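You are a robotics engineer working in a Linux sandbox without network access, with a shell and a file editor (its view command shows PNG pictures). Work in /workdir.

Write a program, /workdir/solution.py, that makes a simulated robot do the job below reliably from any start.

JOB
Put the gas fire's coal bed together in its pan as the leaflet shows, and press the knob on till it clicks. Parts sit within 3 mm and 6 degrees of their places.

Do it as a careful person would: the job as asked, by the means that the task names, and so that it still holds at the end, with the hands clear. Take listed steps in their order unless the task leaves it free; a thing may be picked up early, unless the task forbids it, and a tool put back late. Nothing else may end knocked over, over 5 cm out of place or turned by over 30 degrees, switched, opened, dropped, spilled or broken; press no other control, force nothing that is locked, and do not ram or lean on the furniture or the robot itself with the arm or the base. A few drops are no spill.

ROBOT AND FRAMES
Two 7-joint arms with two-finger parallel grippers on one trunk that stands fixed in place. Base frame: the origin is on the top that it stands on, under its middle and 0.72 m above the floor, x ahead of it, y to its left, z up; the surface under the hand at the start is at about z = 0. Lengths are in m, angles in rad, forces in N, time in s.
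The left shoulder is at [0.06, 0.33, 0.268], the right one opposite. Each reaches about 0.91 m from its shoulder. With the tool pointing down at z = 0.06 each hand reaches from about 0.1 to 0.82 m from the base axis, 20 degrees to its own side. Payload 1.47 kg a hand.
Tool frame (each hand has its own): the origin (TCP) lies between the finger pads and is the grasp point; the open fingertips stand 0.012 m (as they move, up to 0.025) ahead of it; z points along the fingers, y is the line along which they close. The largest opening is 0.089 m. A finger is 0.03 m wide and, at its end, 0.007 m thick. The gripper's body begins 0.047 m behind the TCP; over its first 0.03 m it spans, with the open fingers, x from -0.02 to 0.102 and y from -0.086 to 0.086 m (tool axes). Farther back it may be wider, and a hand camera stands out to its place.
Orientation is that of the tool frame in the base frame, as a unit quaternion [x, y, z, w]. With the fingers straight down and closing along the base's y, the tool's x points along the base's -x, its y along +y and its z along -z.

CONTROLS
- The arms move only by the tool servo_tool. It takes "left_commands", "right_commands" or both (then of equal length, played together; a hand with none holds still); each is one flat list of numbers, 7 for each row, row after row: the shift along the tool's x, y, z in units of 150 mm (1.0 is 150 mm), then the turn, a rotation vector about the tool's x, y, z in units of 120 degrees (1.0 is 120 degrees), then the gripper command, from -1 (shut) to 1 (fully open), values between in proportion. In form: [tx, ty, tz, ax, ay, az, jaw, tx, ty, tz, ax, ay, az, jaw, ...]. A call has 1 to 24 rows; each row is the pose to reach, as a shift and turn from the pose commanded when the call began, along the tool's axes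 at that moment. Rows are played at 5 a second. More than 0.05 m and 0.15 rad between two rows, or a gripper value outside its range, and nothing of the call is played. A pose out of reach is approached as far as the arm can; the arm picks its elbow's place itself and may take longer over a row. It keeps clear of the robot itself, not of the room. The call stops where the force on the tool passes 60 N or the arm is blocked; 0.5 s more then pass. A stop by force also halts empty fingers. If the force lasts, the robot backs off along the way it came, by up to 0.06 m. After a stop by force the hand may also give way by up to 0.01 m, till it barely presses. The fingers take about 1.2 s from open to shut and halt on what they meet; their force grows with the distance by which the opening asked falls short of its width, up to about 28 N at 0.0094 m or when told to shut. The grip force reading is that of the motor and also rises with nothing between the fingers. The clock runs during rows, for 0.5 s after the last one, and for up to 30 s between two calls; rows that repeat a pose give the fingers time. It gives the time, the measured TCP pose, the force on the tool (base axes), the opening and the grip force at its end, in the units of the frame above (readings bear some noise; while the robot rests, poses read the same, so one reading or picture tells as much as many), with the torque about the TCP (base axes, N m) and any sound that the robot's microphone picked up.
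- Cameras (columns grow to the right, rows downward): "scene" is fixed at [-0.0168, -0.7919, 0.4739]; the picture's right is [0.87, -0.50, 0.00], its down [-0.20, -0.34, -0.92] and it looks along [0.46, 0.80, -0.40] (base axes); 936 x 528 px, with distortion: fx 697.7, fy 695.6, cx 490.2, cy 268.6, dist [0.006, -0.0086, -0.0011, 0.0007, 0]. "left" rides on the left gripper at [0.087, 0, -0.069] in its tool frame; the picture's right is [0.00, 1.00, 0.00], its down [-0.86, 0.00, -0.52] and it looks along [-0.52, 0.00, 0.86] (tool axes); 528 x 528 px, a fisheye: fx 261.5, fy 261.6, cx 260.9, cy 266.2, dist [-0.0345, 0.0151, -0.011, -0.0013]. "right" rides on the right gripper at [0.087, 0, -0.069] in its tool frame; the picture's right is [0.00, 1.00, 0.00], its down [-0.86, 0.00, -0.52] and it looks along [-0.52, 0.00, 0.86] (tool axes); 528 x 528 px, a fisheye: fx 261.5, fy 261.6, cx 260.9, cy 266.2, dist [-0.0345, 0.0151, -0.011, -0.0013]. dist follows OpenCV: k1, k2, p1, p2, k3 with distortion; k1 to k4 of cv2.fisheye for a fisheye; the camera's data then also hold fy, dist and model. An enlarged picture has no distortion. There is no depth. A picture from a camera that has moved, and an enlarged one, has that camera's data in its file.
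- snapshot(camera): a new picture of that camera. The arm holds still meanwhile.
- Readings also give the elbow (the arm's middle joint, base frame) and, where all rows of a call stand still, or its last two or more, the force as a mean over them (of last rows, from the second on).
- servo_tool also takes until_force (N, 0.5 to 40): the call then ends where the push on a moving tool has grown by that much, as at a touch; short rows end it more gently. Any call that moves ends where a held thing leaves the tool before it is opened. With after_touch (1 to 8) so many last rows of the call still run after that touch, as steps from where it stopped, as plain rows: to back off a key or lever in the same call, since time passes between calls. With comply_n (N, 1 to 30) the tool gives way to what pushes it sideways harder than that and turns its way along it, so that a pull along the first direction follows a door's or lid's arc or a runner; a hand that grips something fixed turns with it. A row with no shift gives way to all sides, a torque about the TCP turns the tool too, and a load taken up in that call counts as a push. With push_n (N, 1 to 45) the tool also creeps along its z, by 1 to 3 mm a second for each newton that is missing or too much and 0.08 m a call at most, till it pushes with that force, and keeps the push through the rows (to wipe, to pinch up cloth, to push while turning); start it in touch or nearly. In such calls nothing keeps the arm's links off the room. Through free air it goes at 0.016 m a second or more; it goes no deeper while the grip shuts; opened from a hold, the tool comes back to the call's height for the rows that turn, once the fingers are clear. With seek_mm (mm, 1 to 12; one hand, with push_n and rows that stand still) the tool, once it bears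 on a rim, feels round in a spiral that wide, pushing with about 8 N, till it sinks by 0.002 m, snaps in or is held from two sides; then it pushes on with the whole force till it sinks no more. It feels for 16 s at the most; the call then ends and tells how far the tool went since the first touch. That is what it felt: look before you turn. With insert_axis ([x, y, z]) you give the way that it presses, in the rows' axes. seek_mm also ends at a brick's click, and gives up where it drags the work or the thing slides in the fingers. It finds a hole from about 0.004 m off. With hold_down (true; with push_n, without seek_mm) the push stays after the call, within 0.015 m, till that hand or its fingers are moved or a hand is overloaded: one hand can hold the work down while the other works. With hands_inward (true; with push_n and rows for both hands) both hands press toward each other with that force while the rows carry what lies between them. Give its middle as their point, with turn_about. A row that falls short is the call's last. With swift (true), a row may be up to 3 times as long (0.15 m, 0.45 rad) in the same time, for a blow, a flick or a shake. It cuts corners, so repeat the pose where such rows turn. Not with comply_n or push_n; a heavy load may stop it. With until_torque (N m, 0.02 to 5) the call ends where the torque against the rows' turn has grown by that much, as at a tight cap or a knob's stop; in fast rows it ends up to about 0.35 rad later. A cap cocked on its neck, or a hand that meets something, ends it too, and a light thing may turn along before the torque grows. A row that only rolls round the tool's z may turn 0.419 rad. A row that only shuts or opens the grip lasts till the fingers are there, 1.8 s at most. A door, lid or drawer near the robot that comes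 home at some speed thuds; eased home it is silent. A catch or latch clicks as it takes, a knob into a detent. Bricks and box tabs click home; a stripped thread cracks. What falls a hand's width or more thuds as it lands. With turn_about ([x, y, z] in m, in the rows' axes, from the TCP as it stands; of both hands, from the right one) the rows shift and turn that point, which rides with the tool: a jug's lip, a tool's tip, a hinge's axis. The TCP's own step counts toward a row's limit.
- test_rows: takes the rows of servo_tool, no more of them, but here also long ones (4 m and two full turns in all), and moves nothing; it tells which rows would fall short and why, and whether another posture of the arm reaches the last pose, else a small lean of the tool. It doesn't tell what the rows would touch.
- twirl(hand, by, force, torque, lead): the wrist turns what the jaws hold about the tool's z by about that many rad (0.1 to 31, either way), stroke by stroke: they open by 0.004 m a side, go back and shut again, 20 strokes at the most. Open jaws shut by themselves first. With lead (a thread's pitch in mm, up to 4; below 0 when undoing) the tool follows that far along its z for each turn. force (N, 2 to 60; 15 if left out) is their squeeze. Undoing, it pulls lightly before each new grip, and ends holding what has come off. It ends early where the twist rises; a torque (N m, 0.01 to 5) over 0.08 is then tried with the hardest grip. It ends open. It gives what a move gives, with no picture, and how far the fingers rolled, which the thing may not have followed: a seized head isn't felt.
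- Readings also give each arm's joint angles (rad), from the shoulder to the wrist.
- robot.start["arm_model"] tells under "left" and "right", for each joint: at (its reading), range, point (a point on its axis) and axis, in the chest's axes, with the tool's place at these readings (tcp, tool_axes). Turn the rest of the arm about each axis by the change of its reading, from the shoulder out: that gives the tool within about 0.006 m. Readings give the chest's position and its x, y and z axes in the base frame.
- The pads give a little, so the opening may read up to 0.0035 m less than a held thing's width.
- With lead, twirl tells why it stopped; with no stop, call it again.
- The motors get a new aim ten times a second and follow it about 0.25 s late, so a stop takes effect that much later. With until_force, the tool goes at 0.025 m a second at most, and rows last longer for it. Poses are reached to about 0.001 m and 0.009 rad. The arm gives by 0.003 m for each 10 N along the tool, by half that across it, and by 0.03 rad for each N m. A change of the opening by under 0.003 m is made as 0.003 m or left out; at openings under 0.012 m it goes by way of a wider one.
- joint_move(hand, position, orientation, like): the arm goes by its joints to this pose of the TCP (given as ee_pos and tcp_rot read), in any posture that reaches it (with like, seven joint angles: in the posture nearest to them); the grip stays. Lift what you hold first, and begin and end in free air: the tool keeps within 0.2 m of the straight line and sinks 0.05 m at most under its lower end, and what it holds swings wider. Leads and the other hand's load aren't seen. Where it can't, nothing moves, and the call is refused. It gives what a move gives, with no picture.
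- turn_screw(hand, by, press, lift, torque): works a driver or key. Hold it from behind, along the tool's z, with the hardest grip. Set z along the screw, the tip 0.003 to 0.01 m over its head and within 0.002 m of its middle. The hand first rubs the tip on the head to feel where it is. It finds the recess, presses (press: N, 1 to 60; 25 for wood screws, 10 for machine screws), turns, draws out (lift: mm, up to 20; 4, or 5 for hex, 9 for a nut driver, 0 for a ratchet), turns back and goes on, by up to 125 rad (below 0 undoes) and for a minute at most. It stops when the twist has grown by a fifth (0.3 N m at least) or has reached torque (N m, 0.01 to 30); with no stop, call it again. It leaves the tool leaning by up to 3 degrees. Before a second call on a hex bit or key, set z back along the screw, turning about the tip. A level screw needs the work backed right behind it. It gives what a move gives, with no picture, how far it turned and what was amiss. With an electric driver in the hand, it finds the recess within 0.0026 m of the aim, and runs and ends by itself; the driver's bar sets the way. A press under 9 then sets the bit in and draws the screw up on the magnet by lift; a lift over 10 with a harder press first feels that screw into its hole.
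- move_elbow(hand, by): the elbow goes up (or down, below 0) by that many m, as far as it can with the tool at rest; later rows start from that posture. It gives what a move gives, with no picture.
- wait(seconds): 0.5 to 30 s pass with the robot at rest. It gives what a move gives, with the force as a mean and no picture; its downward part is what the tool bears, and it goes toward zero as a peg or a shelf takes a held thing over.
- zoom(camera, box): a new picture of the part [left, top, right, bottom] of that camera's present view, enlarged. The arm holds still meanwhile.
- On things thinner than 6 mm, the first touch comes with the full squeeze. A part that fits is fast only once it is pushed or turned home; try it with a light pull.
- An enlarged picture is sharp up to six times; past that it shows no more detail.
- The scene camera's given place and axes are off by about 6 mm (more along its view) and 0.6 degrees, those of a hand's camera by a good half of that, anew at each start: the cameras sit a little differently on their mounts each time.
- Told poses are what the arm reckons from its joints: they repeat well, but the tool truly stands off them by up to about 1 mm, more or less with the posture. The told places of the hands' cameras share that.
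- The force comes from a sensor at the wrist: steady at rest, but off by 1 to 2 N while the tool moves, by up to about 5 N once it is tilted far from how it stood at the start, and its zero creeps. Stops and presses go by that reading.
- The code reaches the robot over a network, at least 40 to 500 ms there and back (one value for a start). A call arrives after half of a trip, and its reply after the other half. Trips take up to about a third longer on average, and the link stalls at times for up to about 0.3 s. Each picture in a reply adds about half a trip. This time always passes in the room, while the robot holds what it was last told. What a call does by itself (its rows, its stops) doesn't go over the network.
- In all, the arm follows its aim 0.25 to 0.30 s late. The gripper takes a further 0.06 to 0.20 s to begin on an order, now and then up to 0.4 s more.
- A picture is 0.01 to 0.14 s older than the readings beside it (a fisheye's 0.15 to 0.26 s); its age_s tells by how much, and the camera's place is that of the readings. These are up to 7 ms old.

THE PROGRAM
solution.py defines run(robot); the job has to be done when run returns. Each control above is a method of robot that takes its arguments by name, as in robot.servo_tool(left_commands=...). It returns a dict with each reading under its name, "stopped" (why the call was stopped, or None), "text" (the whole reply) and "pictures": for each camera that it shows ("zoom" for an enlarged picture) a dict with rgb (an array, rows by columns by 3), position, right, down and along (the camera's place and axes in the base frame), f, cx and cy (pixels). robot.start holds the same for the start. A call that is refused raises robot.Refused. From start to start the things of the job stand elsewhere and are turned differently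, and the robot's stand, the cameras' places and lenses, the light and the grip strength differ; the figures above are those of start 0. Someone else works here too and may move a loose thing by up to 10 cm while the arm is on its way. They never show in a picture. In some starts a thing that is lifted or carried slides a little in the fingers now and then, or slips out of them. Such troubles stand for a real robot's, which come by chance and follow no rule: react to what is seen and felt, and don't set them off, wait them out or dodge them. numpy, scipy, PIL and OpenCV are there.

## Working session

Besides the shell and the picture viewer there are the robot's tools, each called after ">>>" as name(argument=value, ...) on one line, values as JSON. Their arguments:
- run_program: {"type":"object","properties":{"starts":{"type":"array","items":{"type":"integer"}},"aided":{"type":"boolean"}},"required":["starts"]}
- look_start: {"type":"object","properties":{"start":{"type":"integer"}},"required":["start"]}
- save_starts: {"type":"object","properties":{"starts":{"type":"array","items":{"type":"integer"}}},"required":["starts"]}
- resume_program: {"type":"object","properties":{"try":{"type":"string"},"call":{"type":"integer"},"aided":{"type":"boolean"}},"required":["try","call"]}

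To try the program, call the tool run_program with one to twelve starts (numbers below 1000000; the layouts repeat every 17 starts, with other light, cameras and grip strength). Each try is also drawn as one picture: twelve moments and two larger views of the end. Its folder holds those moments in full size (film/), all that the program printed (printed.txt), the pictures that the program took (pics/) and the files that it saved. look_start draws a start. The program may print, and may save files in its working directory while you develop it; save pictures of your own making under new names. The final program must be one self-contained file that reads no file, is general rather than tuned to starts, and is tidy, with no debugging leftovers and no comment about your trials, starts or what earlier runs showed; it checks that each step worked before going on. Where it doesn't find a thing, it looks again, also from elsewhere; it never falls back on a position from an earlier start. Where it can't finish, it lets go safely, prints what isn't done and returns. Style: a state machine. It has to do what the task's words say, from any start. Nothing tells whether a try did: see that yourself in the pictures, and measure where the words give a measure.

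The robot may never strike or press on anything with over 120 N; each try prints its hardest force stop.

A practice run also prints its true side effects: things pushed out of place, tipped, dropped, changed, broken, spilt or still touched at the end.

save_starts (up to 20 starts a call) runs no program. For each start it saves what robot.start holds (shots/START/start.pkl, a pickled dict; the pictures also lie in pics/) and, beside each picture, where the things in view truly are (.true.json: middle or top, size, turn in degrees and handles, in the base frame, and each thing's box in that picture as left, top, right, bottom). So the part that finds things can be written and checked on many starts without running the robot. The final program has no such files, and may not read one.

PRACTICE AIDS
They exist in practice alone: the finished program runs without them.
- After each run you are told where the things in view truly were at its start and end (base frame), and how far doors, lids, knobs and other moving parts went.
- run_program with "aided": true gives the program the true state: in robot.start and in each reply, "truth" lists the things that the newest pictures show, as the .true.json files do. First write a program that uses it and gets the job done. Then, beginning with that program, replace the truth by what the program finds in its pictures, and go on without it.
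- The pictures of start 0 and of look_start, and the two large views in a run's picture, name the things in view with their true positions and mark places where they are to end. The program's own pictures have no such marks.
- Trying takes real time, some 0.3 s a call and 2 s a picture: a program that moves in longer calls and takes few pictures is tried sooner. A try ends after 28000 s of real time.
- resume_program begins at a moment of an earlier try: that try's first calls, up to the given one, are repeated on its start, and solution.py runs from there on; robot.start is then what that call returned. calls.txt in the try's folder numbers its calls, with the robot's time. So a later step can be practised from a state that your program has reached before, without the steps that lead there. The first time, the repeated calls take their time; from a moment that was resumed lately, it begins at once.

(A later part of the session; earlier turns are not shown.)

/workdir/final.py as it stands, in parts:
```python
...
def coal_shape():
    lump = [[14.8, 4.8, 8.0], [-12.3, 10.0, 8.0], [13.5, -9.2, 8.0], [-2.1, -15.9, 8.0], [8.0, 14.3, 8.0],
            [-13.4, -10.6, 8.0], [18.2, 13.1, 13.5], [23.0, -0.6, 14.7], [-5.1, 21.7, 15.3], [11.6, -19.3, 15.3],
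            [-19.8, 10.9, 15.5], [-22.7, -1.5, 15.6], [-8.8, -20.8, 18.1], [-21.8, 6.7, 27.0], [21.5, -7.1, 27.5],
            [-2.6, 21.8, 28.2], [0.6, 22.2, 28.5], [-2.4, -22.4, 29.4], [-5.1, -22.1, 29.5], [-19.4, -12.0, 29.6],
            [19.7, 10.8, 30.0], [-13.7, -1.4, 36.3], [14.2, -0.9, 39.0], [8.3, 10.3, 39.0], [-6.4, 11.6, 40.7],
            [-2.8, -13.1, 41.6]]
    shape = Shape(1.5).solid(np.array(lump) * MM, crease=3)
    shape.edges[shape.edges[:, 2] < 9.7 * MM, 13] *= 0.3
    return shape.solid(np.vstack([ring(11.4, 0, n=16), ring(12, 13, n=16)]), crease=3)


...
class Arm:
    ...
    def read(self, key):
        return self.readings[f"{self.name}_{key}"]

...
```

```bash
cd /workdir; ls runs/041_start180 | head -20; cat runs/041_start180/printed.txt | head; grep -h "edges" runs/041*/dev.txt | cut -c1-220; python rep.py 041 > b1.txt; grep -v "push 45" b1.txt | cut -c1-200 | head -80
```

```text
calls.txt
dev.txt
film
film.png
log.pkl
pics
printed.txt
solution.py
The coal bed is laid and the knob has clicked on.
    edges [('thin', 0.812, -3.8), ('thin', 0.39, -5.4), ('wall', 0.762, -5.0)] ['leaflet 0.78 at [622. 292. 125.] lean 0']
    edges [('thin', 0.744, -5.4), ('thin', 0.462, -7.4), ('wall', 0.718, -6.6)] ['leaflet 0.88 at [617. 168. 124.] lean 0']
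    edges [('thin', 0.762, 4.2), ('thin', 0.442, 3.0), ('wall', 0.708, 4.2)] ['leaflet 0.61 at [570. 292. 124.] lean 0']
    edges [('thin', 0.79, 2.6), ('thin', 0.408, 1.8), ('wall', 0.756, 2.6)] ['leaflet 0.76 at [575. 358. 123.] lean 0']
    edges [('thin', 0.602, -2.6), ('thin', 0.594, -5.0), ('wall', 0.76, -3.8)] ['leaflet 0.84 at [645.  42. 131.] lean 0']
    edges [('thin', 0.626, -1.8), ('thin', 0.574, -3.8), ('wall', 0.724, -3.4)] ['leaflet 0.69 at [608. 157. 130.] lean 0']
    edges [('thin', 0.802, 0.2), ('thin', 0.394, -0.2), ('wall', 0.75, 1.4)] ['leaflet 0.62 at [623. 333. 125.] lean 0']
    edges [('thin', 0.64, 7.4), ('thin', 0.572, 7.8), ('wall', 0.734, 7.8)] ['leaflet 0.70 at [575. 268. 133.] lean 0']
    edges [('thin', 0.816, -7.4), ('thin', 0.39, -8.6), ('wall', 0.768, -9.0)] ['leaflet 0.64 at [659. 130. 123.] lean 0']
    edges [('thin', 0.596, 7.8), ('thin', 0.614, 6.2), ('wall', 0.768, 7.4)] ['leaflet 0.70 at [590. 162. 126.] lean 0']
    edges [('thin', 0.658, -4.6), ('thin', 0.538, -7.0), ('wall', 0.726, -6.2)] ['leaflet 0.58 at [597. 127. 129.] lean 0']
    edges [('thin', 0.796, -9.0), ('thin', 0.41, -10.2), ('wall', 0.758, -9.0)] ['leaflet 0.66 at [660. 225. 129.] lean 0']
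== 041_start180 END ok calls 644 pics 133 t 1010 cpu 174  {'grasp': 11, 'insert': 9, 'lost': 1, 'look_again': 2, 'locate': 1, 'set_down': 1, 'press': 1}
   CHOSE valve knob | CHOSE valve knob left step None cost 2.6 lean 25 width 0.034 open 0.054
   carry valve knob | GOAL table 46.0 yaw -149 tilt 0
   carry burner plaque | STOPPED call 211 stopped in row 4 (left hand): the held thing left the tool; the commanded pose is now the measured o
   carry burner plaque | travel failed left [ 0.39 0.42 0.12 -0. -0.01 -0.56] [ 0.32 -0.25 0.09 -0. -0. -1.34] call 211
   carry burner plaque | not held 0.0
   lost burner plaque | TRUTH [([0.414, 0.504, 0.004], [0.2, 0.038, 0.026], -1.0, 0)]
   seek burner plaque | HUNT burner plaque burner plaque 0.87 at [413. 504. 3.] lean 0 err [-0.5 -0.4 -1.2] tilt 0/0 dyaw 0
   approach coal suppor | recheck False err [ 6.6 76. -1.2] tilt 0/0 dyaw 1
   approach coal suppor | TRUTH [([0.385, 0.535, 0.016], [0.2, 0.05, 0.05], -14.0, 0)]
   seek coal support | HUNT coal support coal support 0.79 at [385. 535. 15.] lean 0 err [-0. 0.2 -1.2] tilt 0/0 dyaw 0
   lift moulded coal | held 0.81 slid [ 3. -0.5 -2. ] [-0.2 -2.8 -0.7] err [-0.2 -0.9 0.8] tilt 3/0 dyaw -1
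== 041_start181 END ok calls 566 pics 102 t 856 cpu 141  {'grasp': 9, 'insert': 9, 'press': 1}
   take_stock call 67 | travel failed left [ 0.52 -0.91 0.18 0. 0. -1.18] [ 0.45 -1.52 0.17 -0.25 0.16 1. ] call 88
   take_stock call 67 | travel failed left [ 0.52 -0.91 0.18 0. 0. -1.18] [ 0.46 -1.49 0.23 -0.25 0.17 0.97] call 102
   take_stock call 67 | travel failed left [ 0.52 -0.91 0.18 0. 0. -1.18] [ 0.44 -1.51 0.17 -0.13 0.27 0.46] call 118
   take_stock call 67 | closer cheek rack 0.50 at [ 91. -130. 1.] lean 0 err [-0.3 0.2 -1. ] tilt 0/0 dyaw 0 call 130
   take_stock call 67 | travel failed right [ 0.21 1.14 0.19 -0. -0.01 1.47] [ 0.21 1.5 0.2 0.13 0.27 -0.45] call 135
   take_stock call 67 | travel failed right [0.25 1.45 0.19 0. 0. 0.12] [0.23 1.51 0.19 0. 0. 1.63] call 149
   take_stock call 67 | closer side cheek 0.59 at [ 90. -101. 48.] lean 0 err [ 0.6 -0.7 -1. ] tilt 0/0 dyaw -0 call 153
   take_stock call 67 | closer brass fret 0.57 at [ 345. -145. 35.] lean 0 err [-0.6 0.7 -0.3] tilt 0/0 dyaw 0 call 195
== 041_start182 END ok calls 520 pics 103 t 946 cpu 163  {'grasp': 9, 'insert': 9, 'press': 1}
   take_stock call 67 | travel failed right [0.17 0.34 0.16 0.23 0.19 2.27] [ 0.17 1.72 0.16 -0.23 0.19 -2.25] call 136
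   take_stock call 67 | travel failed right [0.17 0.34 0.16 0.23 0.19 2.27] [ 0.18 1.8 0.22 -0.22 0.2 -2.32] call 136
   align brass fret | held 0.81 slid [ 0.1 -0.2 3.7] [0. 1.5 0.1] err [ 0.1 0.1 -4.5] tilt 3/1 dyaw -0
   align brass fret | held 0.84 slid [ 0.1 -0.3 3.3] [ 0. 1.3 -0. ] err [-0.1 0.1 -4.5] tilt 0/2 dyaw -0
   align valve knob | held 0.79 slid [ 0. -0. 1.1] [-0.3 7.9 -0.3] err [ 1.3 1.1 -2.3] tilt 7/1 dyaw 131
   align valve knob | held 0.79 slid [-0.6 0.2 1.5] [-0.1 -3.2 -2.3] err [-3.1 -1. -1.3] tilt 4/1 dyaw 133
== 041_start183 END ok calls 581 pics 110 t 1116 cpu 215  {'grasp': 11, 'insert': 9, 'look_again': 1, 'locate': 2, 'set_down': 1, 'press': 1}
   calibrate call 36 | travel failed right [0.36 0.75 0.34 0. 0. 1.3 ] [ 0.62 1.29 0.23 -0.3 0.05 -1.68] call 50
   CHOSE valve knob | CHOSE valve knob left step None cost 8.2 lean 25 width 0.034 open 0.054
   grasp valve knob | recheck False err [-18.6 97.7 -1.3] tilt 0/0 dyaw -176
   grasp valve knob | TAKE FAILED left 0.054
   locate valve knob | closer valve knob 0.21 at [158. 340. -1.] lean 123 err [-12.9 97. -2.3] tilt 123/0 dyaw -109 call 174
   locate valve knob | TRUTH [([0.171, 0.243, 0.001], [0.034, 0.034, 0.022], -179.0, 0)]
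   seek valve knob | HUNT valve knob valve knob 0.84 at [171. 243. -0.] lean 0 err [-0.1 -0.2 -1.3] tilt 0/0 dyaw -177
   CHOSE valve knob | CHOSE valve knob left step None cost 2.3 lean 15 width 0.034 open 0.054
   carry valve knob | GOAL table 43.7 yaw 85 tilt 0
== 041_start184 END ok calls 517 pics 104 t 874 cpu 131  {'grasp': 9, 'insert': 10, 'look_again': 1, 'press': 1}
   approach moulded coa | recheck False err [ 62.8 -31.1 -0.3] tilt 0/0 dyaw -0
   approach moulded coa | TRUTH [([0.46, -0.169, 0.02], [0.047, 0.047, 0.042], -95.0, 0), ([0.468, 0.032, 0.086], [0.047, 0.047, 0.042], -86.0, 0), ([0.566, -0.329, 0.02], [0.047, 0.047,
   seek moulded coal | HUNT moulded coal moulded coal 0.88 at [ 460. -169. 19.] lean 0 err [ 0.1 -0.3 -0.3] tilt 0/0 dyaw -0
== 041_start185 END ok calls 505 pics 100 t 884 cpu 136  {'grasp': 9, 'insert': 10, 'press': 1}
   take_stock call 67 | closer cheek rack 0.56 at [ 315. -414. 7.] lean 0 err [-0.5 -0.4 -0.3] tilt 0/0 dyaw -0 call 86
   align brass fret | held 0.92 slid [ 0. -0. -1.8] [ 0.2 -2.6 0.3] err [ 0.3 -2. 1.6] tilt 0/3 dyaw -0
== 041_start186 END ok calls 466 pics 97 t 883 cpu 140  {'grasp': 9, 'insert': 9, 'press': 1}
   take_stock call 67 | closer cheek rack 0.58 at [194. -54. 2.] lean 0 err [ 0. -0.1 -0.5] tilt 0/0 dyaw 0 call 83
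   put_back side cheek | STOPPED call 207 stopped in row 3 (left hand): the force on the tool changed by as much as was asked; the commanded p
   align brass fret | held 0.83 slid [0.6 0.6 2.7] [-0. 1.6 -0.1] err [-0.4 -0.5 -4.1] tilt 2/1 dyaw -0
   align brass fret | held 0.84 slid [ 0.4 -0. 3.1] [ 0.1 1.6 -0. ] err [ 0.7 -0.3 -4.2] tilt 0/2 dyaw 0
== 041_start187 END ok calls 542 pics 104 t 864 cpu 133  {'grasp': 11, 'insert': 11, 'locate': 2, 'set_down': 1, 'press': 1}
   CHOSE valve knob | CHOSE valve knob right step None cost 3.0 lean 15 width 0.034 open 0.054
   carry valve knob | GOAL table 43.4 yaw -89 tilt 0
   lift side cheek | held 0.96 slid [-0.6 0.1 11.8] [0.2 2.7 0. ] err [ 1.5 0.7 -2.9] tilt 3/0 dyaw 0
   put_back side cheek | STOPPED call 271 stopped in row 13 (right hand): the force on the tool changed by as much as was asked; the commanded
== 041_start188 END ok calls 578 pics 103 t 910 cpu 136  {'grasp': 9, 'insert': 11, 'press': 1}
   take_stock call 67 | closer cheek rack 0.40 at [ 158. -106. 7.] lean 0 err [12.6 3.9 4.1] tilt 0/0 dyaw -90 call 83
   take_stock call 67 | travel failed left [ 0.42 -1.37 0.2 0. -0.01 -1.77] [ 0.48 -1.36 0.18 0.06 0.29 -0.21] call 107
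   take_stock call 67 | travel failed left [ 0.45 -1.28 0.19 0. 0. -1.34] [ 0.47 -1.54 0.18 0.3 -0.01 -1.6 ] call 153
   take_stock call 67 | travel failed left [ 0.45 -1.28 0.19 0. 0. -1.34] [ 0.47 -1.46 0.19 0. 0. -1.69] call 169
   take_stock call 67 | travel failed left [ 0.45 -1.28 0.19 0. 0. -1.34] [ 0.47 -1.58 0.24 0.3 0. -1.56] call 180
   take_stock call 67 | travel failed right [ 0.26 1.19 0.18 0.04 0.3 -0.14] [ 0.19 1.51 0.18 -0.3 -0.02 1.63] call 193
   take_stock call 67 | travel failed right [ 0.26 1.19 0.18 0.04 0.3 -0.14] [ 0.19 1.6 0.24 -0.3 0.01 1.54] call 193
   align moulded coal | held 0.84 slid [ 3.1 -0.6 -2.8] [ 0.2 -3.9 -0. ] err [ 0.8 -1.7 1.5] tilt 0/3 dyaw -1
== 041_start189 END ok calls 602 pics 119 t 982 cpu 169  {'grasp': 10, 'insert': 9, 'look_again': 1, 'locate': 1, 'press': 1}
   take_stock call 67 | closer cheek rack 0.58 at [ 266. -404. 2.] lean 0 err [ 1.6 -1.4 -1.2] tilt 0/0 dyaw -0 call 110
   grasp burner plaque | STOPPED call 213 stopped in row 12 (left hand): the force on the tool changed by as much as was asked; the commanded
   grasp burner plaque | TAKE FAILED left 0.0581
   locate burner plaque | closer burner plaque 0.41 at [249. 344. 4.] lean 0 err [ 5.5 -14.7 -1.2] tilt 0/0 dyaw 0 call 235
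   locate burner plaque | TRUTH [([0.243, 0.359, 0.005], [0.2, 0.038, 0.026], 20.0, 0)]
   seek burner plaque | HUNT burner plaque burner plaque 0.83 at [243. 360. 4.] lean 0 err [-0.5 0.9 -1.2] tilt 0/0 dyaw 0
   align moulded coal | held 0.87 slid [ 1.7 0. -1.3] [-0.3 -5. 1.7] err [ 0.9 -0.3 1.1] tilt 5/0 dyaw -3
== 041_start190 END ok calls 475 pics 93 t 871 cpu 138  {'grasp': 9, 'insert': 10, 'press': 1}
   lift brass fret | held 0.82 slid [0.9 0.1 1.9] [0.1 1.6 0.1] err [ 0.1 -0.2 -4.6] tilt 1/0 dyaw -0
   align brass fret | held 0.82 slid [ 1. -0.3 1.8] [0.3 1.4 0.3] err [ 0. 0.5 -4.8] tilt 1/2 dyaw -0
== 041_start191 END ok calls 541 pics 95 t 780 cpu 136  {'grasp': 9, 'insert': 11, 'press': 1}
   take_stock call 67 | travel failed left [ 0.46 -1.44 0.18 0.3 -0.04 -1.7 ] [ 0.53 -1.35 0.18 0.07 0.29 -0.22] call 111
   take_stock call 67 | travel failed left [ 0.46 -1.44 0.18 0.3 -0.04 -1.7 ] [ 0.53 -1.29 0.18 -0.07 0.29 0.25] call 127
   take_stock call 67 | travel failed left [ 0.46 -1.44 0.18 0.3 -0.04 -1.7 ] [ 0.49 -1.33 0.19 0. 0. -0.24] call 143
```

```bash
cd /workdir && python - <<'EOF'
import re,glob,numpy as np,collections
D=collections.defaultdict(list)
for f in glob.glob('runs/041*/dev.txt')+glob.glob('runs/037*/dev.txt'):
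    state=''
    for l in open(f):
        if not l.startswith(' '): state=l
        m=re.search(r'(sits True|held|recheck True).*dyaw (\S+)',l)
        if m and 'moulded' in state+l: D[m[1],state.split()[0]].append(float(m[2]))
for k,v in D.items():
    v=np.array(v); print(k,len(v),v.mean().round(2),v.std().round(2),v.min(),v.max())
EOF
grep -h "GOAL seat" runs/041*/dev.txt runs/037*/dev.txt | awk '{print $5}' | sort -n | uniq -c | sort -k1 -n -r | head -8
grep -A12 -h "^carry moulded" runs/041_start183/dev.txt | cut -c1-150 | tail -22
```

```text
('recheck True', 'approach') 83 -0.67 0.85 -3.0 2.0
('recheck True', 'grasp') 72 -1.64 7.66 -65.0 8.0
('held', 'lift') 72 -0.9 0.8 -3.0 1.0
('held', 'align') 176 -0.93 1.01 -4.0 1.0
('sits True', 'check') 72 -0.83 0.78 -3.0 1.0
('sits True', 'inspect') 72 -0.54 0.62 -2.0 1.0
     86 0
     72 -0
     35 180
      3 150
      3 -60
      3 -15
      2 -75
      2 -150
    held 0.83 slid [ 2.6 -0.2 -1.8] [ 0.2  1.2 -0.5] err [ 1.1 -1.7  0.9] tilt 1/1 dyaw -1
    pan True 0.85 err [-1.1 -0.2 -1.2] tilt 0/0 dyaw 0
insert moulded coal call 447 t 896 cpu 202
    -> release miss 0
check moulded coal call 451 t 904 cpu 203
    pan True 0.69 err [-1.1  0.2 -1.1] tilt 0/0 dyaw 0
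    sits True moulded coal 0.79 [-1.1 -1.5  1.1] 0.0 deg err [-0.4 -0.3  0.4] tilt 0/0 dyaw -1
CHOSE moulded coal right step 7 cost 0.0 lean 0 width 0.046 open 0.066
--
carry moulded coal call 476 t 946 cpu 207
    GOAL seat 6.5 yaw -0 tilt 0
align moulded coal call 479 t 956 cpu 208
    held 0.87 slid [ 1.4  0.1 -1.9] [-1.1  2.9 -3.4] err [-1.   0.9  0.4] tilt 3/2 dyaw 0
    pan True 0.85 err [-0.9 -0.3 -1.2] tilt 0/0 dyaw 0
    held 0.82 slid [ 1.1  0.1 -1.6] [-1.3  3.   0.2] err [-0.1  1.2 -0.2] tilt 0/1 dyaw -4
    pan True 0.90 err [-0.6 -1.1 -2.1] tilt 0/0 dyaw 0
    held 0.79 slid [ 1.2  0.6 -1.5] [-1.   3.2  0.9] err [-0.5  1.2 -0.3] tilt 0/2 dyaw -4
    pan True 0.89 err [-0.4 -1.  -2.4] tilt 0/0 dyaw 0
insert moulded coal call 488 t 966 cpu 208
    -> release miss 0
check moulded coal call 492 t 973 cpu 208
    pan True 0.87 err [-1.   0.1  0.9] tilt 0/0 dyaw 0
```

```bash
cd /workdir && python - <<'EOF'
import re,numpy as np,textwrap
p='src/b_kit.py'; s=open(p).read()
m=re.search(r'    lump = (\[\[.*?\]\])\n',s,re.S)
P=np.array(eval(m[1])); a=np.radians(-0.9)
R=np.array([[np.cos(a),-np.sin(a),0],[np.sin(a),np.cos(a),0],[0,0,1]])
Q=(P@R.T).round(1)+0.0
items=[str(list(map(float,q))) for q in Q]
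lines=[', '.join(items[i:i+5]) for i in range(0,len(items),5)]
new='    lump = ['+',\n            '.join(lines)+']\n'
print(new)
open(p,'w').write(s.replace(m[0],new))
EOF
head -30 src/a_geom.py; sh build.sh; awk 'length>120' final.py
```

```text
    lump = [[14.9, 4.6, 8.0], [-12.1, 10.2, 8.0], [13.4, -9.4, 8.0], [-2.3, -15.9, 8.0], [8.2, 14.2, 8.0],
            [-13.6, -10.4, 8.0], [18.4, 12.8, 13.5], [23.0, -1.0, 14.7], [-4.8, 21.8, 15.3], [11.3, -19.5, 15.3],
            [-19.6, 11.2, 15.5], [-22.7, -1.1, 15.6], [-9.1, -20.7, 18.1], [-21.7, 7.0, 27.0], [21.4, -7.4, 27.5],
            [-2.3, 21.8, 28.2], [0.9, 22.2, 28.5], [-2.8, -22.4, 29.4], [-5.4, -22.0, 29.5], [-19.6, -11.7, 29.6],
            [19.9, 10.5, 30.0], [-13.7, -1.2, 36.3], [14.2, -1.1, 39.0], [8.5, 10.2, 39.0], [-6.2, 11.7, 40.7],
            [-3.0, -13.1, 41.6]]

import collections
import functools
import itertools
import math

import cv2
import numpy as np
from scipy.spatial import ConvexHull
from scipy.spatial.transform import Rotation

MM = 0.001
UP = np.array([0.0, 0.0, 1.0])


# ---------------------------------------------------------------- poses

def pose(t=(0, 0, 0), rotvec=(0, 0, 0)):
    T = np.eye(4)
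    T[:3, :3] = cv2.Rodrigues(np.asarray(rotvec, float))[0]
    T[:3, 3] = t
    return T


def flat(x, y, z, yaw):
    return pose((x, y, z), (0, 0, yaw))


def inv(T):
    out = np.eye(4)
    out[:3, :3] = T[:3, :3].T
```

```bash
cd /workdir && python - <<'EOF'
p='src/a_geom.py'; s=open(p).read()
doc='''"""Lay the gas fire's coal bed in its pan in the leaflet's order, and press the knob on till it clicks.

Things are found by matching the edges of their shapes in pictures of the hands' cameras. The states (class Job):

    start -> find_pan -> calibrate -> take_stock -> choose
    choose -> approach -> grasp -> lift -> carry -> align -> insert -> release -> check -> choose   (for each part)
    choose -> press -> inspect -> finish -> report

A part that was moved, has slid or is lost is found again (put_back, lost, locate, look_again, seek). One that can't
go straight to its seat goes by way of the other hand or of the table (hand_over, set_down, shove).
"""
'''
open(p,'w').write(doc+s)
EOF
sh build.sh; awk 'length>120' final.py; cp final.py solution.py; grep -n "truth\|open(\|pickle\|print(" solution.py; python -c "import solution"
```

```text
2293:            print("The coal bed is laid and the knob has clicked on.")
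2295:        print(f"Not finished: {self.trouble}. Not in place: {', '.join(undone) or 'nothing'}.",
```

>>> run_program(starts=[192,193,194,195,196,1001,1002,1003,1004,1005,1006,1007])

```text
start 192: the program ran to its end; ended at 697 s after 470 calls; force stops 0; side effects: none; picture: runs/042_start192/film.png
truly, at the start (base frame, m): burner pan middle [0.426, -0.137, 0.02], turned -89.0 degrees; burner plaque middle [0.312, 0.112, 0.004], turned -9.0 degrees; coal support middle [0.253, 0.221, 0.016], turned -22.0 degrees; moulded coal middle [0.536, -0.374, 0.012], turned -83.0 degrees; moulded coal middle [0.465, -0.432, 0.012], turned -6.0 degrees; moulded coal middle [0.484, -0.534, 0.012], turned 27.0 degrees; side cheek middle [0.226, -0.52, 0.049], turned -86.0 degrees; side cheek middle [0.231, -0.58, 0.049], turned -86.0 degrees; brass fret middle [0.366, -0.482, 0.035], turned -96.0 degrees; valve knob middle [0.219, 0.0, 0.002], turned -167.0 degrees; gas fire leaflet middle [0.647, -0.104, 0.123], turned -94.0 degrees; fret stand middle [0.366, -0.482, 0.002], turned -96.0 degrees; cheek rack middle [0.228, -0.55, 0.002], turned -86.0 degrees
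truly, at the end (base frame, m): burner pan middle [0.426, -0.137, 0.02], turned -89.0 degrees; burner plaque middle [0.409, -0.168, 0.028], turned -89.0 degrees; coal support middle [0.469, -0.166, 0.04], turned -89.0 degrees; moulded coal middle [0.469, -0.166, 0.078], turned -89.0 degrees; moulded coal middle [0.467, -0.103, 0.078], turned -89.0 degrees; moulded coal middle [0.471, -0.229, 0.078], turned -88.0 degrees; side cheek middle [0.441, -0.045, 0.059], turned -89.0 degrees; side cheek middle [0.445, -0.289, 0.059], turned -89.0 degrees; brass fret middle [0.361, -0.169, 0.045], turned -89.0 degrees; valve knob middle [0.379, 0.01, 0.046], turned 173.0 degrees; cheek rack middle [0.228, -0.55, 0.002], turned -86.0 degrees; fretwork beam middle [0.382, 0.542, 0.021], turned -94.0 degrees; verandah post middle [0.447, 0.538, 0.07], turned -94.0 degrees; verandah post middle [0.443, 0.468, 0.07], turned -94.0 degrees; fret stand middle [0.365, -0.482, 0.002], turned -96.0 degrees; post rack middle [0.457, 0.537, 0.004], turned -94.0 degrees
The coal bed is laid and the knob has clicked on.

start 193: the program ran to its end; ended at 865 s after 597 calls; force stops 0; side effects: none; picture: runs/042_start193/film.png
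truly, at the start (base frame, m): burner pan middle [0.37, 0.088, 0.022], turned -96.0 degrees; burner plaque middle [0.344, 0.308, 0.006], turned -3.0 degrees; coal support middle [0.242, 0.411, 0.018], turned 18.0 degrees; moulded coal middle [0.535, -0.18, 0.015], turned -111.0 degrees; moulded coal middle [0.456, -0.177, 0.015], turned -13.0 degrees; moulded coal middle [0.463, -0.274, 0.015], turned 23.0 degrees; side cheek middle [0.235, -0.418, 0.051], turned -118.0 degrees; side cheek middle [0.206, -0.471, 0.051], turned -118.0 degrees; brass fret middle [0.373, -0.275, 0.038], turned -90.0 degrees; valve knob middle [0.133, 0.161, 0.004], turned 169.0 degrees; fret stand middle [0.373, -0.275, 0.004], turned -90.0 degrees; gas fire leaflet middle [0.64, 0.08, 0.126], turned -92.0 degrees; cheek rack middle [0.221, -0.444, 0.004], turned -118.0 degrees
truly, at the end (base frame, m): burner pan middle [0.37, 0.088, 0.022], turned -96.0 degrees; burner plaque middle [0.349, 0.06, 0.03], turned -96.0 degrees; coal support middle [0.408, 0.054, 0.042], turned -96.0 degrees; moulded coal middle [0.415, 0.117, 0.081], turned -98.0 degrees; moulded coal middle [0.408, 0.054, 0.081], turned -97.0 degrees; moulded coal middle [0.402, -0.009, 0.081], turned -98.0 degrees; side cheek middle [0.396, 0.178, 0.061], turned -96.0 degrees; side cheek middle [0.37, -0.064, 0.061], turned -96.0 degrees; brass fret middle [0.301, 0.065, 0.048], turned -96.0 degrees; valve knob middle [0.341, 0.24, 0.048], turned -128.0 degrees; cedar slat middle [0.294, -0.806, 0.07], turned -92.0 degrees; cheek rack middle [0.22, -0.444, 0.004], turned -118.0 degrees; fretwork beam middle [0.356, 0.732, 0.023], turned -92.0 degrees; cedar slat middle [0.339, -0.808, 0.07], turned -92.0 degrees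; short pine tree middle [0.493, 0.643, 0.069], turned -92.0 degrees; cedar slat middle [0.384, -0.809, 0.07], turned -92.0 degrees
The coal bed is laid and the knob has clicked on.

start 194: the program ran to its end; ended at 874 s after 556 calls; force stops 0; side effects: none; picture: runs/042_start194/film.png
truly, at the start (base frame, m): burner pan middle [0.355, 0.042, 0.029], turned -96.0 degrees; burner plaque middle [0.344, 0.278, 0.013], turned -6.0 degrees; coal support middle [0.371, 0.398, 0.025], turned -4.0 degrees; moulded coal middle [0.459, -0.227, 0.021], turned -98.0 degrees; moulded coal middle [0.543, -0.255, 0.021], turned -61.0 degrees; moulded coal middle [0.47, -0.412, 0.021], turned 70.0 degrees; side cheek middle [0.188, -0.396, 0.058], turned -101.0 degrees; side cheek middle [0.176, -0.455, 0.058], turned -101.0 degrees; brass fret middle [0.357, -0.278, 0.044], turned -96.0 degrees; valve knob middle [0.169, 0.119, 0.011], turned 143.0 degrees; gas fire leaflet middle [0.605, 0.027, 0.132], turned -89.0 degrees; fret stand middle [0.357, -0.278, 0.011], turned -96.0 degrees; cheek rack middle [0.182, -0.426, 0.011], turned -101.0 degrees
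truly, at the end (base frame, m): burner pan middle [0.354, 0.042, 0.029], turned -96.0 degrees; burner plaque middle [0.333, 0.014, 0.037], turned -96.0 degrees; coal support middle [0.393, 0.008, 0.049], turned -96.0 degrees; moulded coal middle [0.393, 0.008, 0.087], turned -96.0 degrees; moulded coal middle [0.386, -0.056, 0.087], turned -96.0 degrees; moulded coal middle [0.4, 0.071, 0.087], turned -96.0 degrees; side cheek middle [0.379, 0.132, 0.068], turned -96.0 degrees; side cheek middle [0.355, -0.11, 0.068], turned -96.0 degrees; brass fret middle [0.286, 0.019, 0.054], turned -96.0 degrees; valve knob middle [0.324, 0.194, 0.055], turned -163.0 degrees; cedar slat middle [0.217, -0.824, 0.076], turned -97.0 degrees; cedar slat middle [0.262, -0.829, 0.076], turned -97.0 degrees; cheek rack middle [0.182, -0.425, 0.011], turned -102.0 degrees; verandah post middle [0.475, 0.625, 0.079], turned -97.0 degrees; cedar slat middle [0.306, -0.835, 0.076], turned -97.0 degrees; fretwork beam middle [0.42, 0.703, 0.03], turned -97.0 degrees
The coal bed is laid and the knob has clicked on.

start 195: the program ran to its end; ended at 1149 s after 712 calls; force stops 0; side effects: none; picture: runs/042_start195/film.png
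truly, at the start (base frame, m): burner pan middle [0.367, 0.107, 0.025], turned -79.0 degrees; burner plaque middle [0.328, 0.331, 0.009], turned 5.0 degrees; coal support middle [0.278, 0.42, 0.021], turned 23.0 degrees; moulded coal middle [0.472, -0.107, 0.017], turned -79.0 degrees; moulded coal middle [0.471, -0.18, 0.017], turned -14.0 degrees; moulded coal middle [0.554, -0.308, 0.017], turned 84.0 degrees; side cheek middle [0.237, -0.281, 0.054], turned -102.0 degrees; side cheek middle [0.225, -0.339, 0.054], turned -102.0 degrees; brass fret middle [0.393, -0.221, 0.04], turned -88.0 degrees; valve knob middle [0.096, 0.172, 0.007], turned 161.0 degrees; gas fire leaflet middle [0.595, 0.045, 0.128], turned -82.0 degrees; fret stand middle [0.393, -0.221, 0.007], turned -88.0 degrees; cheek rack middle [0.231, -0.31, 0.007], turned -102.0 degrees
truly, at the end (base frame, m): burner pan middle [0.367, 0.107, 0.025], turned -79.0 degrees; burner plaque middle [0.356, 0.073, 0.033], turned -79.0 degrees; coal support middle [0.414, 0.086, 0.045], turned -79.0 degrees; moulded coal middle [0.426, 0.024, 0.083], turned -78.0 degrees; moulded coal middle [0.414, 0.086, 0.083], turned -81.0 degrees; moulded coal middle [0.402, 0.148, 0.083], turned -80.0 degrees; side cheek middle [0.364, 0.2, 0.064], turned -79.0 degrees; side cheek middle [0.412, -0.04, 0.064], turned -79.0 degrees; brass fret middle [0.308, 0.064, 0.05], turned -79.0 degrees; verandah post middle [0.28, 0.684, 0.075], turned -83.0 degrees; verandah post middle [0.271, 0.754, 0.075], turned -83.0 degrees; fretwork beam middle [0.207, 0.745, 0.026], turned -83.0 degrees; cedar slat middle [0.397, -0.783, 0.072], turned -83.0 degrees; post rack middle [0.281, 0.755, 0.009], turned -83.0 degrees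; cedar slat middle [0.442, -0.777, 0.072], turned -83.0 degrees; cedar slat middle [0.487, -0.771, 0.072], turned -83.0 degrees
The coal bed is laid and the knob has clicked on.

start 196: the program ran to its end; ended at 996 s after 521 calls; force stops 0; side effects: none; picture: runs/042_start196/film.png
truly, at the start (base frame, m): burner pan middle [0.295, 0.32, 0.027], turned -66.0 degrees; burner plaque middle [0.164, 0.521, 0.011], turned 13.0 degrees; coal support middle [0.091, 0.615, 0.023], turned -12.0 degrees; moulded coal middle [0.422, 0.108, 0.019], turned -66.0 degrees; moulded coal middle [0.452, 0.021, 0.019], turned -12.0 degrees; moulded coal middle [0.542, -0.074, 0.019], turned 100.0 degrees; side cheek middle [0.144, -0.073, 0.056], turned -97.0 degrees; side cheek middle [0.137, -0.133, 0.056], turned -97.0 degrees; brass fret middle [0.361, -0.019, 0.042], turned -70.0 degrees; valve knob middle [0.111, 0.416, 0.009], turned -153.0 degrees; fret stand middle [0.361, -0.019, 0.009], turned -70.0 degrees; verandah post middle [0.166, 0.885, 0.077], turned -77.0 degrees; short pine tree middle [0.242, 0.887, 0.073], turned -77.0 degrees; verandah post middle [0.15, 0.954, 0.077], turned -77.0 degrees; fretwork beam middle [0.087, 0.939, 0.028], turned -77.0 degrees; sale sign middle [0.223, 0.97, 0.043], turned -77.0 degrees
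truly, at the end (base frame, m): burner pan middle [0.295, 0.32, 0.027], turned -66.0 degrees; burner plaque middle [0.291, 0.285, 0.035], turned -66.0 degrees; coal support middle [0.346, 0.309, 0.047], turned -66.0 degrees; moulded coal middle [0.345, 0.309, 0.085], turned -66.0 degrees; moulded coal middle [0.32, 0.367, 0.085], turned -66.0 degrees; moulded coal middle [0.371, 0.25, 0.085], turned -67.0 degrees; side cheek middle [0.272, 0.41, 0.066], turned -66.0 degrees; side cheek middle [0.371, 0.187, 0.066], turned -66.0 degrees; brass fret middle [0.247, 0.265, 0.052], turned -66.0 degrees; valve knob middle [0.194, 0.437, 0.053], turned -167.0 degrees; cedar slat middle [0.416, -0.565, 0.074], turned -77.0 degrees; cedar slat middle [0.459, -0.555, 0.074], turned -77.0 degrees; cedar slat middle [0.503, -0.545, 0.074], turned -77.0 degrees; short pine tree middle [0.242, 0.887, 0.073], turned -77.0 degrees; verandah post middle [0.166, 0.885, 0.077], turned -77.0 degrees; cedar slat middle [0.547, -0.535, 0.074], turned -77.0 degrees
The coal bed is laid and the knob has clicked on.

start 1001: the program ran to its end; ended at 914 s after 550 calls; force stops 0; side effects: none; picture: runs/042_start1001/film.png
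truly, at the start (base frame, m): burner pan middle [0.347, 0.107, 0.025], turned -91.0 degrees; burner plaque middle [0.283, 0.363, 0.009], turned 2.0 degrees; coal support middle [0.356, 0.472, 0.021], turned 3.0 degrees; moulded coal middle [0.478, -0.108, 0.017], turned -103.0 degrees; moulded coal middle [0.575, -0.159, 0.017], turned -49.0 degrees; moulded coal middle [0.473, -0.312, 0.017], turned 83.0 degrees; side cheek middle [0.313, -0.384, 0.054], turned -87.0 degrees; side cheek middle [0.316, -0.444, 0.054], turned -87.0 degrees; brass fret middle [0.359, -0.214, 0.041], turned -94.0 degrees; valve knob middle [0.212, 0.231, 0.007], turned -177.0 degrees; gas fire leaflet middle [0.608, 0.158, 0.129], turned -94.0 degrees; fret stand middle [0.359, -0.214, 0.007], turned -94.0 degrees; cheek rack middle [0.315, -0.414, 0.007], turned -87.0 degrees
truly, at the end (base frame, m): burner pan middle [0.346, 0.107, 0.025], turned -90.0 degrees; burner plaque middle [0.328, 0.077, 0.033], turned -91.0 degrees; coal support middle [0.388, 0.077, 0.045], turned -90.0 degrees; moulded coal middle [0.388, 0.077, 0.083], turned -89.0 degrees; moulded coal middle [0.388, 0.141, 0.083], turned -90.0 degrees; moulded coal middle [0.388, 0.012, 0.083], turned -91.0 degrees; side cheek middle [0.363, 0.199, 0.064], turned -90.0 degrees; side cheek middle [0.362, -0.045, 0.064], turned -90.0 degrees; brass fret middle [0.28, 0.078, 0.051], turned -90.0 degrees; valve knob middle [0.302, 0.256, 0.051], turned -128.0 degrees; cedar slat middle [0.256, -0.775, 0.073], turned -93.0 degrees; cedar slat middle [0.301, -0.777, 0.073], turned -93.0 degrees; verandah post middle [0.41, 0.689, 0.075], turned -93.0 degrees; cedar slat middle [0.346, -0.78, 0.073], turned -93.0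 degrees; cedar slat middle [0.391, -0.782, 0.073], turned -93.0 degrees; verandah post middle [0.414, 0.759, 0.075], turned -93.0 degrees
The coal bed is laid and the knob has clicked on.

start 1002: the program ran to its end; ended at 1053 s after 556 calls; force stops 0; side effects: none; picture: runs/042_start1002/film.png
truly, at the start (base frame, m): burner pan middle [0.38, 0.289, 0.02], turned -97.0 degrees; burner plaque middle [0.28, 0.535, 0.004], turned -4.0 degrees; coal support middle [0.304, 0.664, 0.016], turned 35.0 degrees; moulded coal middle [0.497, 0.058, 0.013], turned -83.0 degrees; moulded coal middle [0.501, -0.008, 0.013], turned 2.0 degrees; moulded coal middle [0.506, -0.098, 0.013], turned 81.0 degrees; side cheek middle [0.209, -0.028, 0.049], turned -120.0 degrees; side cheek middle [0.179, -0.08, 0.049], turned -120.0 degrees; brass fret middle [0.379, -0.07, 0.036], turned -90.0 degrees; valve knob middle [0.217, 0.306, 0.002], turned -140.0 degrees; fret stand middle [0.379, -0.07, 0.002], turned -90.0 degrees; verandah post middle [0.397, 0.886, 0.07], turned -90.0 degrees; fretwork beam middle [0.332, 0.956, 0.021], turned -90.0 degrees; short pine tree middle [0.472, 0.871, 0.067], turned -90.0 degrees; verandah post middle [0.397, 0.956, 0.07], turned -90.0 degrees; gas fire leaflet middle [0.624, 0.332, 0.124], turned -90.0 degrees
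truly, at the end (base frame, m): burner pan middle [0.379, 0.289, 0.02], turned -96.0 degrees; burner plaque middle [0.358, 0.261, 0.028], turned -96.0 degrees; coal support middle [0.417, 0.254, 0.04], turned -96.0 degrees; moulded coal middle [0.418, 0.254, 0.079], turned -97.0 degrees; moulded coal middle [0.424, 0.318, 0.079], turned -97.0 degrees; moulded coal middle [0.41, 0.19, 0.079], turned -97.0 degrees; side cheek middle [0.405, 0.378, 0.059], turned -96.0 degrees; side cheek middle [0.378, 0.136, 0.059], turned -96.0 degrees; brass fret middle [0.31, 0.266, 0.046], turned -96.0 degrees; valve knob middle [0.351, 0.441, 0.046], turned -133.0 degrees; cedar slat middle [0.323, -0.584, 0.068], turned -90.0 degrees; cedar slat middle [0.368, -0.584, 0.068], turned -90.0 degrees; cedar slat middle [0.413, -0.584, 0.068], turned -90.0 degrees; cedar slat middle [0.458, -0.584, 0.068], turned -90.0 degrees; slat rack middle [0.413, -0.584, 0.005], turned -90.0 degrees; cedar slat middle [0.503, -0.584, 0.068], turned -90.0 degrees
The coal bed is laid and the knob has clicked on.

start 1003: the program ran to its end; ended at 3110 s after 1676 calls; force stops 0; side effects: none; picture: runs/042_start1003/film.png
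truly, at the start (base frame, m): burner pan middle [0.352, 0.175, 0.029], turned -90.0 degrees; burner plaque middle [0.28, 0.391, 0.013], turned 5.0 degrees; coal support middle [0.326, 0.517, 0.025], turned 1.0 degrees; moulded coal middle [0.554, 0.004, 0.021], turned -82.0 degrees; moulded coal middle [0.515, -0.075, 0.021], turned 14.0 degrees; moulded coal middle [0.612, -0.206, 0.021], turned 86.0 degrees; side cheek middle [0.28, -0.318, 0.058], turned -66.0 degrees; side cheek middle [0.304, -0.373, 0.058], turned -66.0 degrees; brass fret middle [0.405, -0.153, 0.044], turned -83.0 degrees; valve knob middle [0.161, 0.267, 0.011], turned -156.0 degrees; gas fire leaflet middle [0.576, 0.269, 0.132], turned -81.0 degrees; fret stand middle [0.405, -0.153, 0.011], turned -83.0 degrees; cheek rack middle [0.292, -0.346, 0.011], turned -66.0 degrees
truly, at the end (base frame, m): burner pan middle [0.352, 0.175, 0.029], turned -90.0 degrees; burner plaque middle [0.334, 0.145, 0.037], turned -90.0 degrees; coal support middle [0.394, 0.145, 0.049], turned -90.0 degrees; moulded coal middle [0.554, 0.004, 0.021], turned -82.0 degrees; moulded coal middle [0.515, -0.075, 0.021], turned 14.0 degrees; moulded coal middle [0.612, -0.206, 0.021], turned 86.0 degrees; side cheek middle [0.28, -0.318, 0.058], turned -66.0 degrees; side cheek middle [0.304, -0.373, 0.058], turned -66.0 degrees; brass fret middle [0.405, -0.153, 0.044], turned -83.0 degrees; valve knob middle [0.16, -0.071, 0.011], turned -144.0 degrees; verandah post middle [0.281, 0.758, 0.079], turned -82.0 degrees; short pine tree middle [0.358, 0.753, 0.075], turned -82.0 degrees; cedar slat middle [0.4, -0.709, 0.076], turned -82.0 degrees; cedar slat middle [0.445, -0.703, 0.076], turned -82.0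 degrees; fretwork beam middle [0.208, 0.819, 0.03], turned -82.0 degrees; cedar slat middle [0.49, -0.697, 0.076], turned -82.0 degrees
Not finished: no side cheek was found. Not in place: side cheek, side cheek, brass fret, moulded coal, moulded coal, moulded coal, valve knob. The knob has not clicked on.

start 1004: the program ran to its end; ended at 1138 s after 622 calls; force stops 0; side effects: none; picture: runs/042_start1004/film.png
truly, at the start (base frame, m): burner pan middle [0.394, 0.24, 0.021], turned -96.0 degrees; burner plaque middle [0.462, 0.489, 0.005], turned -4.0 degrees; coal support middle [0.416, 0.584, 0.017], turned -16.0 degrees; moulded coal middle [0.486, -0.014, 0.013], turned -101.0 degrees; moulded coal middle [0.464, -0.09, 0.013], turned -9.0 degrees; moulded coal middle [0.474, -0.184, 0.013], turned 65.0 degrees; side cheek middle [0.161, -0.084, 0.05], turned -122.0 degrees; side cheek middle [0.129, -0.135, 0.05], turned -122.0 degrees; brass fret middle [0.387, -0.089, 0.036], turned -100.0 degrees; valve knob middle [0.197, 0.348, 0.003], turned 150.0 degrees; gas fire leaflet middle [0.659, 0.131, 0.124], turned -100.0 degrees; fret stand middle [0.387, -0.089, 0.003], turned -100.0 degrees
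truly, at the end (base frame, m): burner pan middle [0.393, 0.241, 0.021], turned -96.0 degrees; burner plaque middle [0.373, 0.212, 0.029], turned -96.0 degrees; coal support middle [0.433, 0.207, 0.041], turned -96.0 degrees; moulded coal middle [0.438, 0.271, 0.079], turned -95.0 degrees; moulded coal middle [0.433, 0.208, 0.079], turned -95.0 degrees; moulded coal middle [0.428, 0.143, 0.079], turned -95.0 degrees; side cheek middle [0.418, 0.33, 0.06], turned -96.0 degrees; side cheek middle [0.395, 0.087, 0.06], turned -96.0 degrees; brass fret middle [0.325, 0.217, 0.046], turned -96.0 degrees; valve knob middle [0.363, 0.392, 0.047], turned 159.0 degrees; cedar slat middle [0.237, -0.618, 0.069], turned -99.0 degrees; cedar slat middle [0.282, -0.625, 0.069], turned -99.0 degrees; cedar slat middle [0.326, -0.632, 0.069], turned -99.0 degrees; cedar slat middle [0.371, -0.639, 0.069], turned -99.0 degrees; cedar slat middle [0.415, -0.645, 0.069], turned -99.0 degrees; slat rack middle [0.326, -0.632, 0.006], turned -99.0 degrees
The coal bed is laid and the knob has clicked on.

start 1005: the program ran to its end; ended at 887 s after 545 calls; force stops 0; side effects: none; picture: runs/042_start1005/film.png
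truly, at the start (base frame, m): burner pan middle [0.371, 0.121, 0.021], turned -81.0 degrees; burner plaque middle [0.297, 0.357, 0.005], turned 21.0 degrees; coal support middle [0.243, 0.451, 0.017], turned 13.0 degrees; moulded coal middle [0.552, -0.107, 0.013], turned -82.0 degrees; moulded coal middle [0.513, -0.193, 0.013], turned -4.0 degrees; moulded coal middle [0.57, -0.259, 0.013], turned 26.0 degrees; side cheek middle [0.251, -0.376, 0.05], turned -62.0 degrees; side cheek middle [0.279, -0.429, 0.05], turned -62.0 degrees; brass fret middle [0.43, -0.232, 0.036], turned -79.0 degrees; valve knob middle [0.198, 0.258, 0.003], turned -148.0 degrees; fret stand middle [0.43, -0.232, 0.003], turned -79.0 degrees; gas fire leaflet middle [0.591, 0.162, 0.124], turned -89.0 degrees; cheek rack middle [0.265, -0.403, 0.003], turned -62.0 degrees
truly, at the end (base frame, m): burner pan middle [0.371, 0.121, 0.021], turned -81.0 degrees; burner plaque middle [0.358, 0.089, 0.029], turned -81.0 degrees; coal support middle [0.417, 0.098, 0.041], turned -81.0 degrees; moulded coal middle [0.408, 0.16, 0.079], turned -80.0 degrees; moulded coal middle [0.417, 0.097, 0.079], turned -81.0 degrees; moulded coal middle [0.427, 0.034, 0.079], turned -82.0 degrees; side cheek middle [0.373, 0.214, 0.06], turned -81.0 degrees; side cheek middle [0.41, -0.027, 0.06], turned -81.0 degrees; brass fret middle [0.31, 0.081, 0.046], turned -81.0 degrees; valve knob middle [0.304, 0.261, 0.047], turned 160.0 degrees; verandah post middle [0.32, 0.712, 0.071], turned -83.0 degrees; short pine tree middle [0.397, 0.706, 0.067], turned -83.0 degrees; verandah post middle [0.311, 0.781, 0.071], turned -83.0 degrees; fretwork beam middle [0.247, 0.773, 0.022], turned -83.0 degrees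; cedar slat middle [0.433, -0.756, 0.069], turned -83.0 degrees; cheek rack middle [0.265, -0.403, 0.003], turned -62.0 degrees
The coal bed is laid and the knob has clicked on.

start 1006: the program ran to its end; ended at 843 s after 512 calls; force stops 0; side effects: none; picture: runs/042_start1006/film.png
truly, at the start (base frame, m): burner pan middle [0.336, 0.118, 0.024], turned -97.0 degrees; burner plaque middle [0.326, 0.341, 0.008], turned -7.0 degrees; coal support middle [0.216, 0.455, 0.02], turned 6.0 degrees; moulded coal middle [0.481, -0.138, 0.016], turned -84.0 degrees; moulded coal middle [0.501, -0.218, 0.016], turned -1.0 degrees; moulded coal middle [0.517, -0.32, 0.016], turned 34.0 degrees; side cheek middle [0.204, -0.36, 0.053], turned -113.0 degrees; side cheek middle [0.18, -0.415, 0.053], turned -113.0 degrees; brass fret middle [0.343, -0.238, 0.04], turned -100.0 degrees; valve knob middle [0.214, 0.267, 0.006], turned -169.0 degrees; gas fire leaflet middle [0.598, 0.126, 0.128], turned -89.0 degrees; fret stand middle [0.343, -0.238, 0.006], turned -100.0 degrees; cheek rack middle [0.192, -0.388, 0.006], turned -113.0 degrees
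truly, at the end (base frame, m): burner pan middle [0.336, 0.118, 0.024], turned -97.0 degrees; burner plaque middle [0.314, 0.09, 0.032], turned -97.0 degrees; coal support middle [0.373, 0.084, 0.044], turned -97.0 degrees; moulded coal middle [0.373, 0.083, 0.082], turned -97.0 degrees; moulded coal middle [0.38, 0.147, 0.082], turned -97.0 degrees; moulded coal middle [0.365, 0.021, 0.082], turned -97.0 degrees; side cheek middle [0.363, 0.207, 0.063], turned -97.0 degrees; side cheek middle [0.332, -0.034, 0.063], turned -97.0 degrees; brass fret middle [0.266, 0.096, 0.05], turned -97.0 degrees; valve knob middle [0.31, 0.271, 0.05], turned 114.0 degrees; cedar slat middle [0.217, -0.756, 0.072], turned -96.0 degrees; cedar slat middle [0.262, -0.76, 0.072], turned -96.0 degrees; cedar slat middle [0.306, -0.765, 0.072], turned -96.0 degrees; cedar slat middle [0.351, -0.769, 0.072], turned -96.0 degrees; verandah post middle [0.439, 0.699, 0.074], turned -96.0 degrees; cedar slat middle [0.396, -0.774, 0.072], turned -96.0 degrees
The coal bed is laid and the knob has clicked on.

start 1007: the program ran to its end; ended at 760 s after 499 calls; force stops 0; side effects: none; picture: runs/042_start1007/film.png
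truly, at the start (base frame, m): burner pan middle [0.441, 0.219, 0.025], turned -98.0 degrees; burner plaque middle [0.335, 0.487, 0.009], turned -11.0 degrees; coal support middle [0.449, 0.573, 0.021], turned -23.0 degrees; moulded coal middle [0.46, -0.018, 0.017], turned -100.0 degrees; moulded coal middle [0.455, -0.082, 0.017], turned -8.0 degrees; moulded coal middle [0.596, -0.106, 0.017], turned 44.0 degrees; side cheek middle [0.172, -0.07, 0.054], turned -84.0 degrees; side cheek middle [0.178, -0.13, 0.054], turned -84.0 degrees; brass fret middle [0.371, -0.113, 0.041], turned -98.0 degrees; valve knob middle [0.264, 0.323, 0.007], turned 137.0 degrees; gas fire leaflet middle [0.661, 0.227, 0.129], turned -97.0 degrees; fret stand middle [0.371, -0.113, 0.007], turned -98.0 degrees; cheek rack middle [0.175, -0.1, 0.007], turned -84.0 degrees
truly, at the end (base frame, m): burner pan middle [0.441, 0.219, 0.025], turned -98.0 degrees; burner plaque middle [0.418, 0.192, 0.033], turned -99.0 degrees; coal support middle [0.478, 0.184, 0.045], turned -99.0 degrees; moulded coal middle [0.487, 0.247, 0.083], turned -97.0 degrees; moulded coal middle [0.478, 0.184, 0.083], turned -97.0 degrees; moulded coal middle [0.467, 0.121, 0.083], turned -99.0 degrees; side cheek middle [0.47, 0.307, 0.064], turned -98.0 degrees; side cheek middle [0.434, 0.067, 0.064], turned -99.0 degrees; brass fret middle [0.371, 0.199, 0.051], turned -99.0 degrees; valve knob middle [0.418, 0.372, 0.051], turned 130.0 degrees; cedar slat middle [0.225, -0.643, 0.073], turned -99.0 degrees; cedar slat middle [0.269, -0.65, 0.073], turned -99.0 degrees; cedar slat middle [0.313, -0.657, 0.073], turned -99.0 degrees; cedar slat middle [0.358, -0.663, 0.073], turned -99.0 degrees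; cedar slat middle [0.402, -0.67, 0.073], turned -99.0 degrees; slat rack middle [0.313, -0.657, 0.01], turned -99.0 degrees
The coal bed is laid and the knob has clicked on.
```

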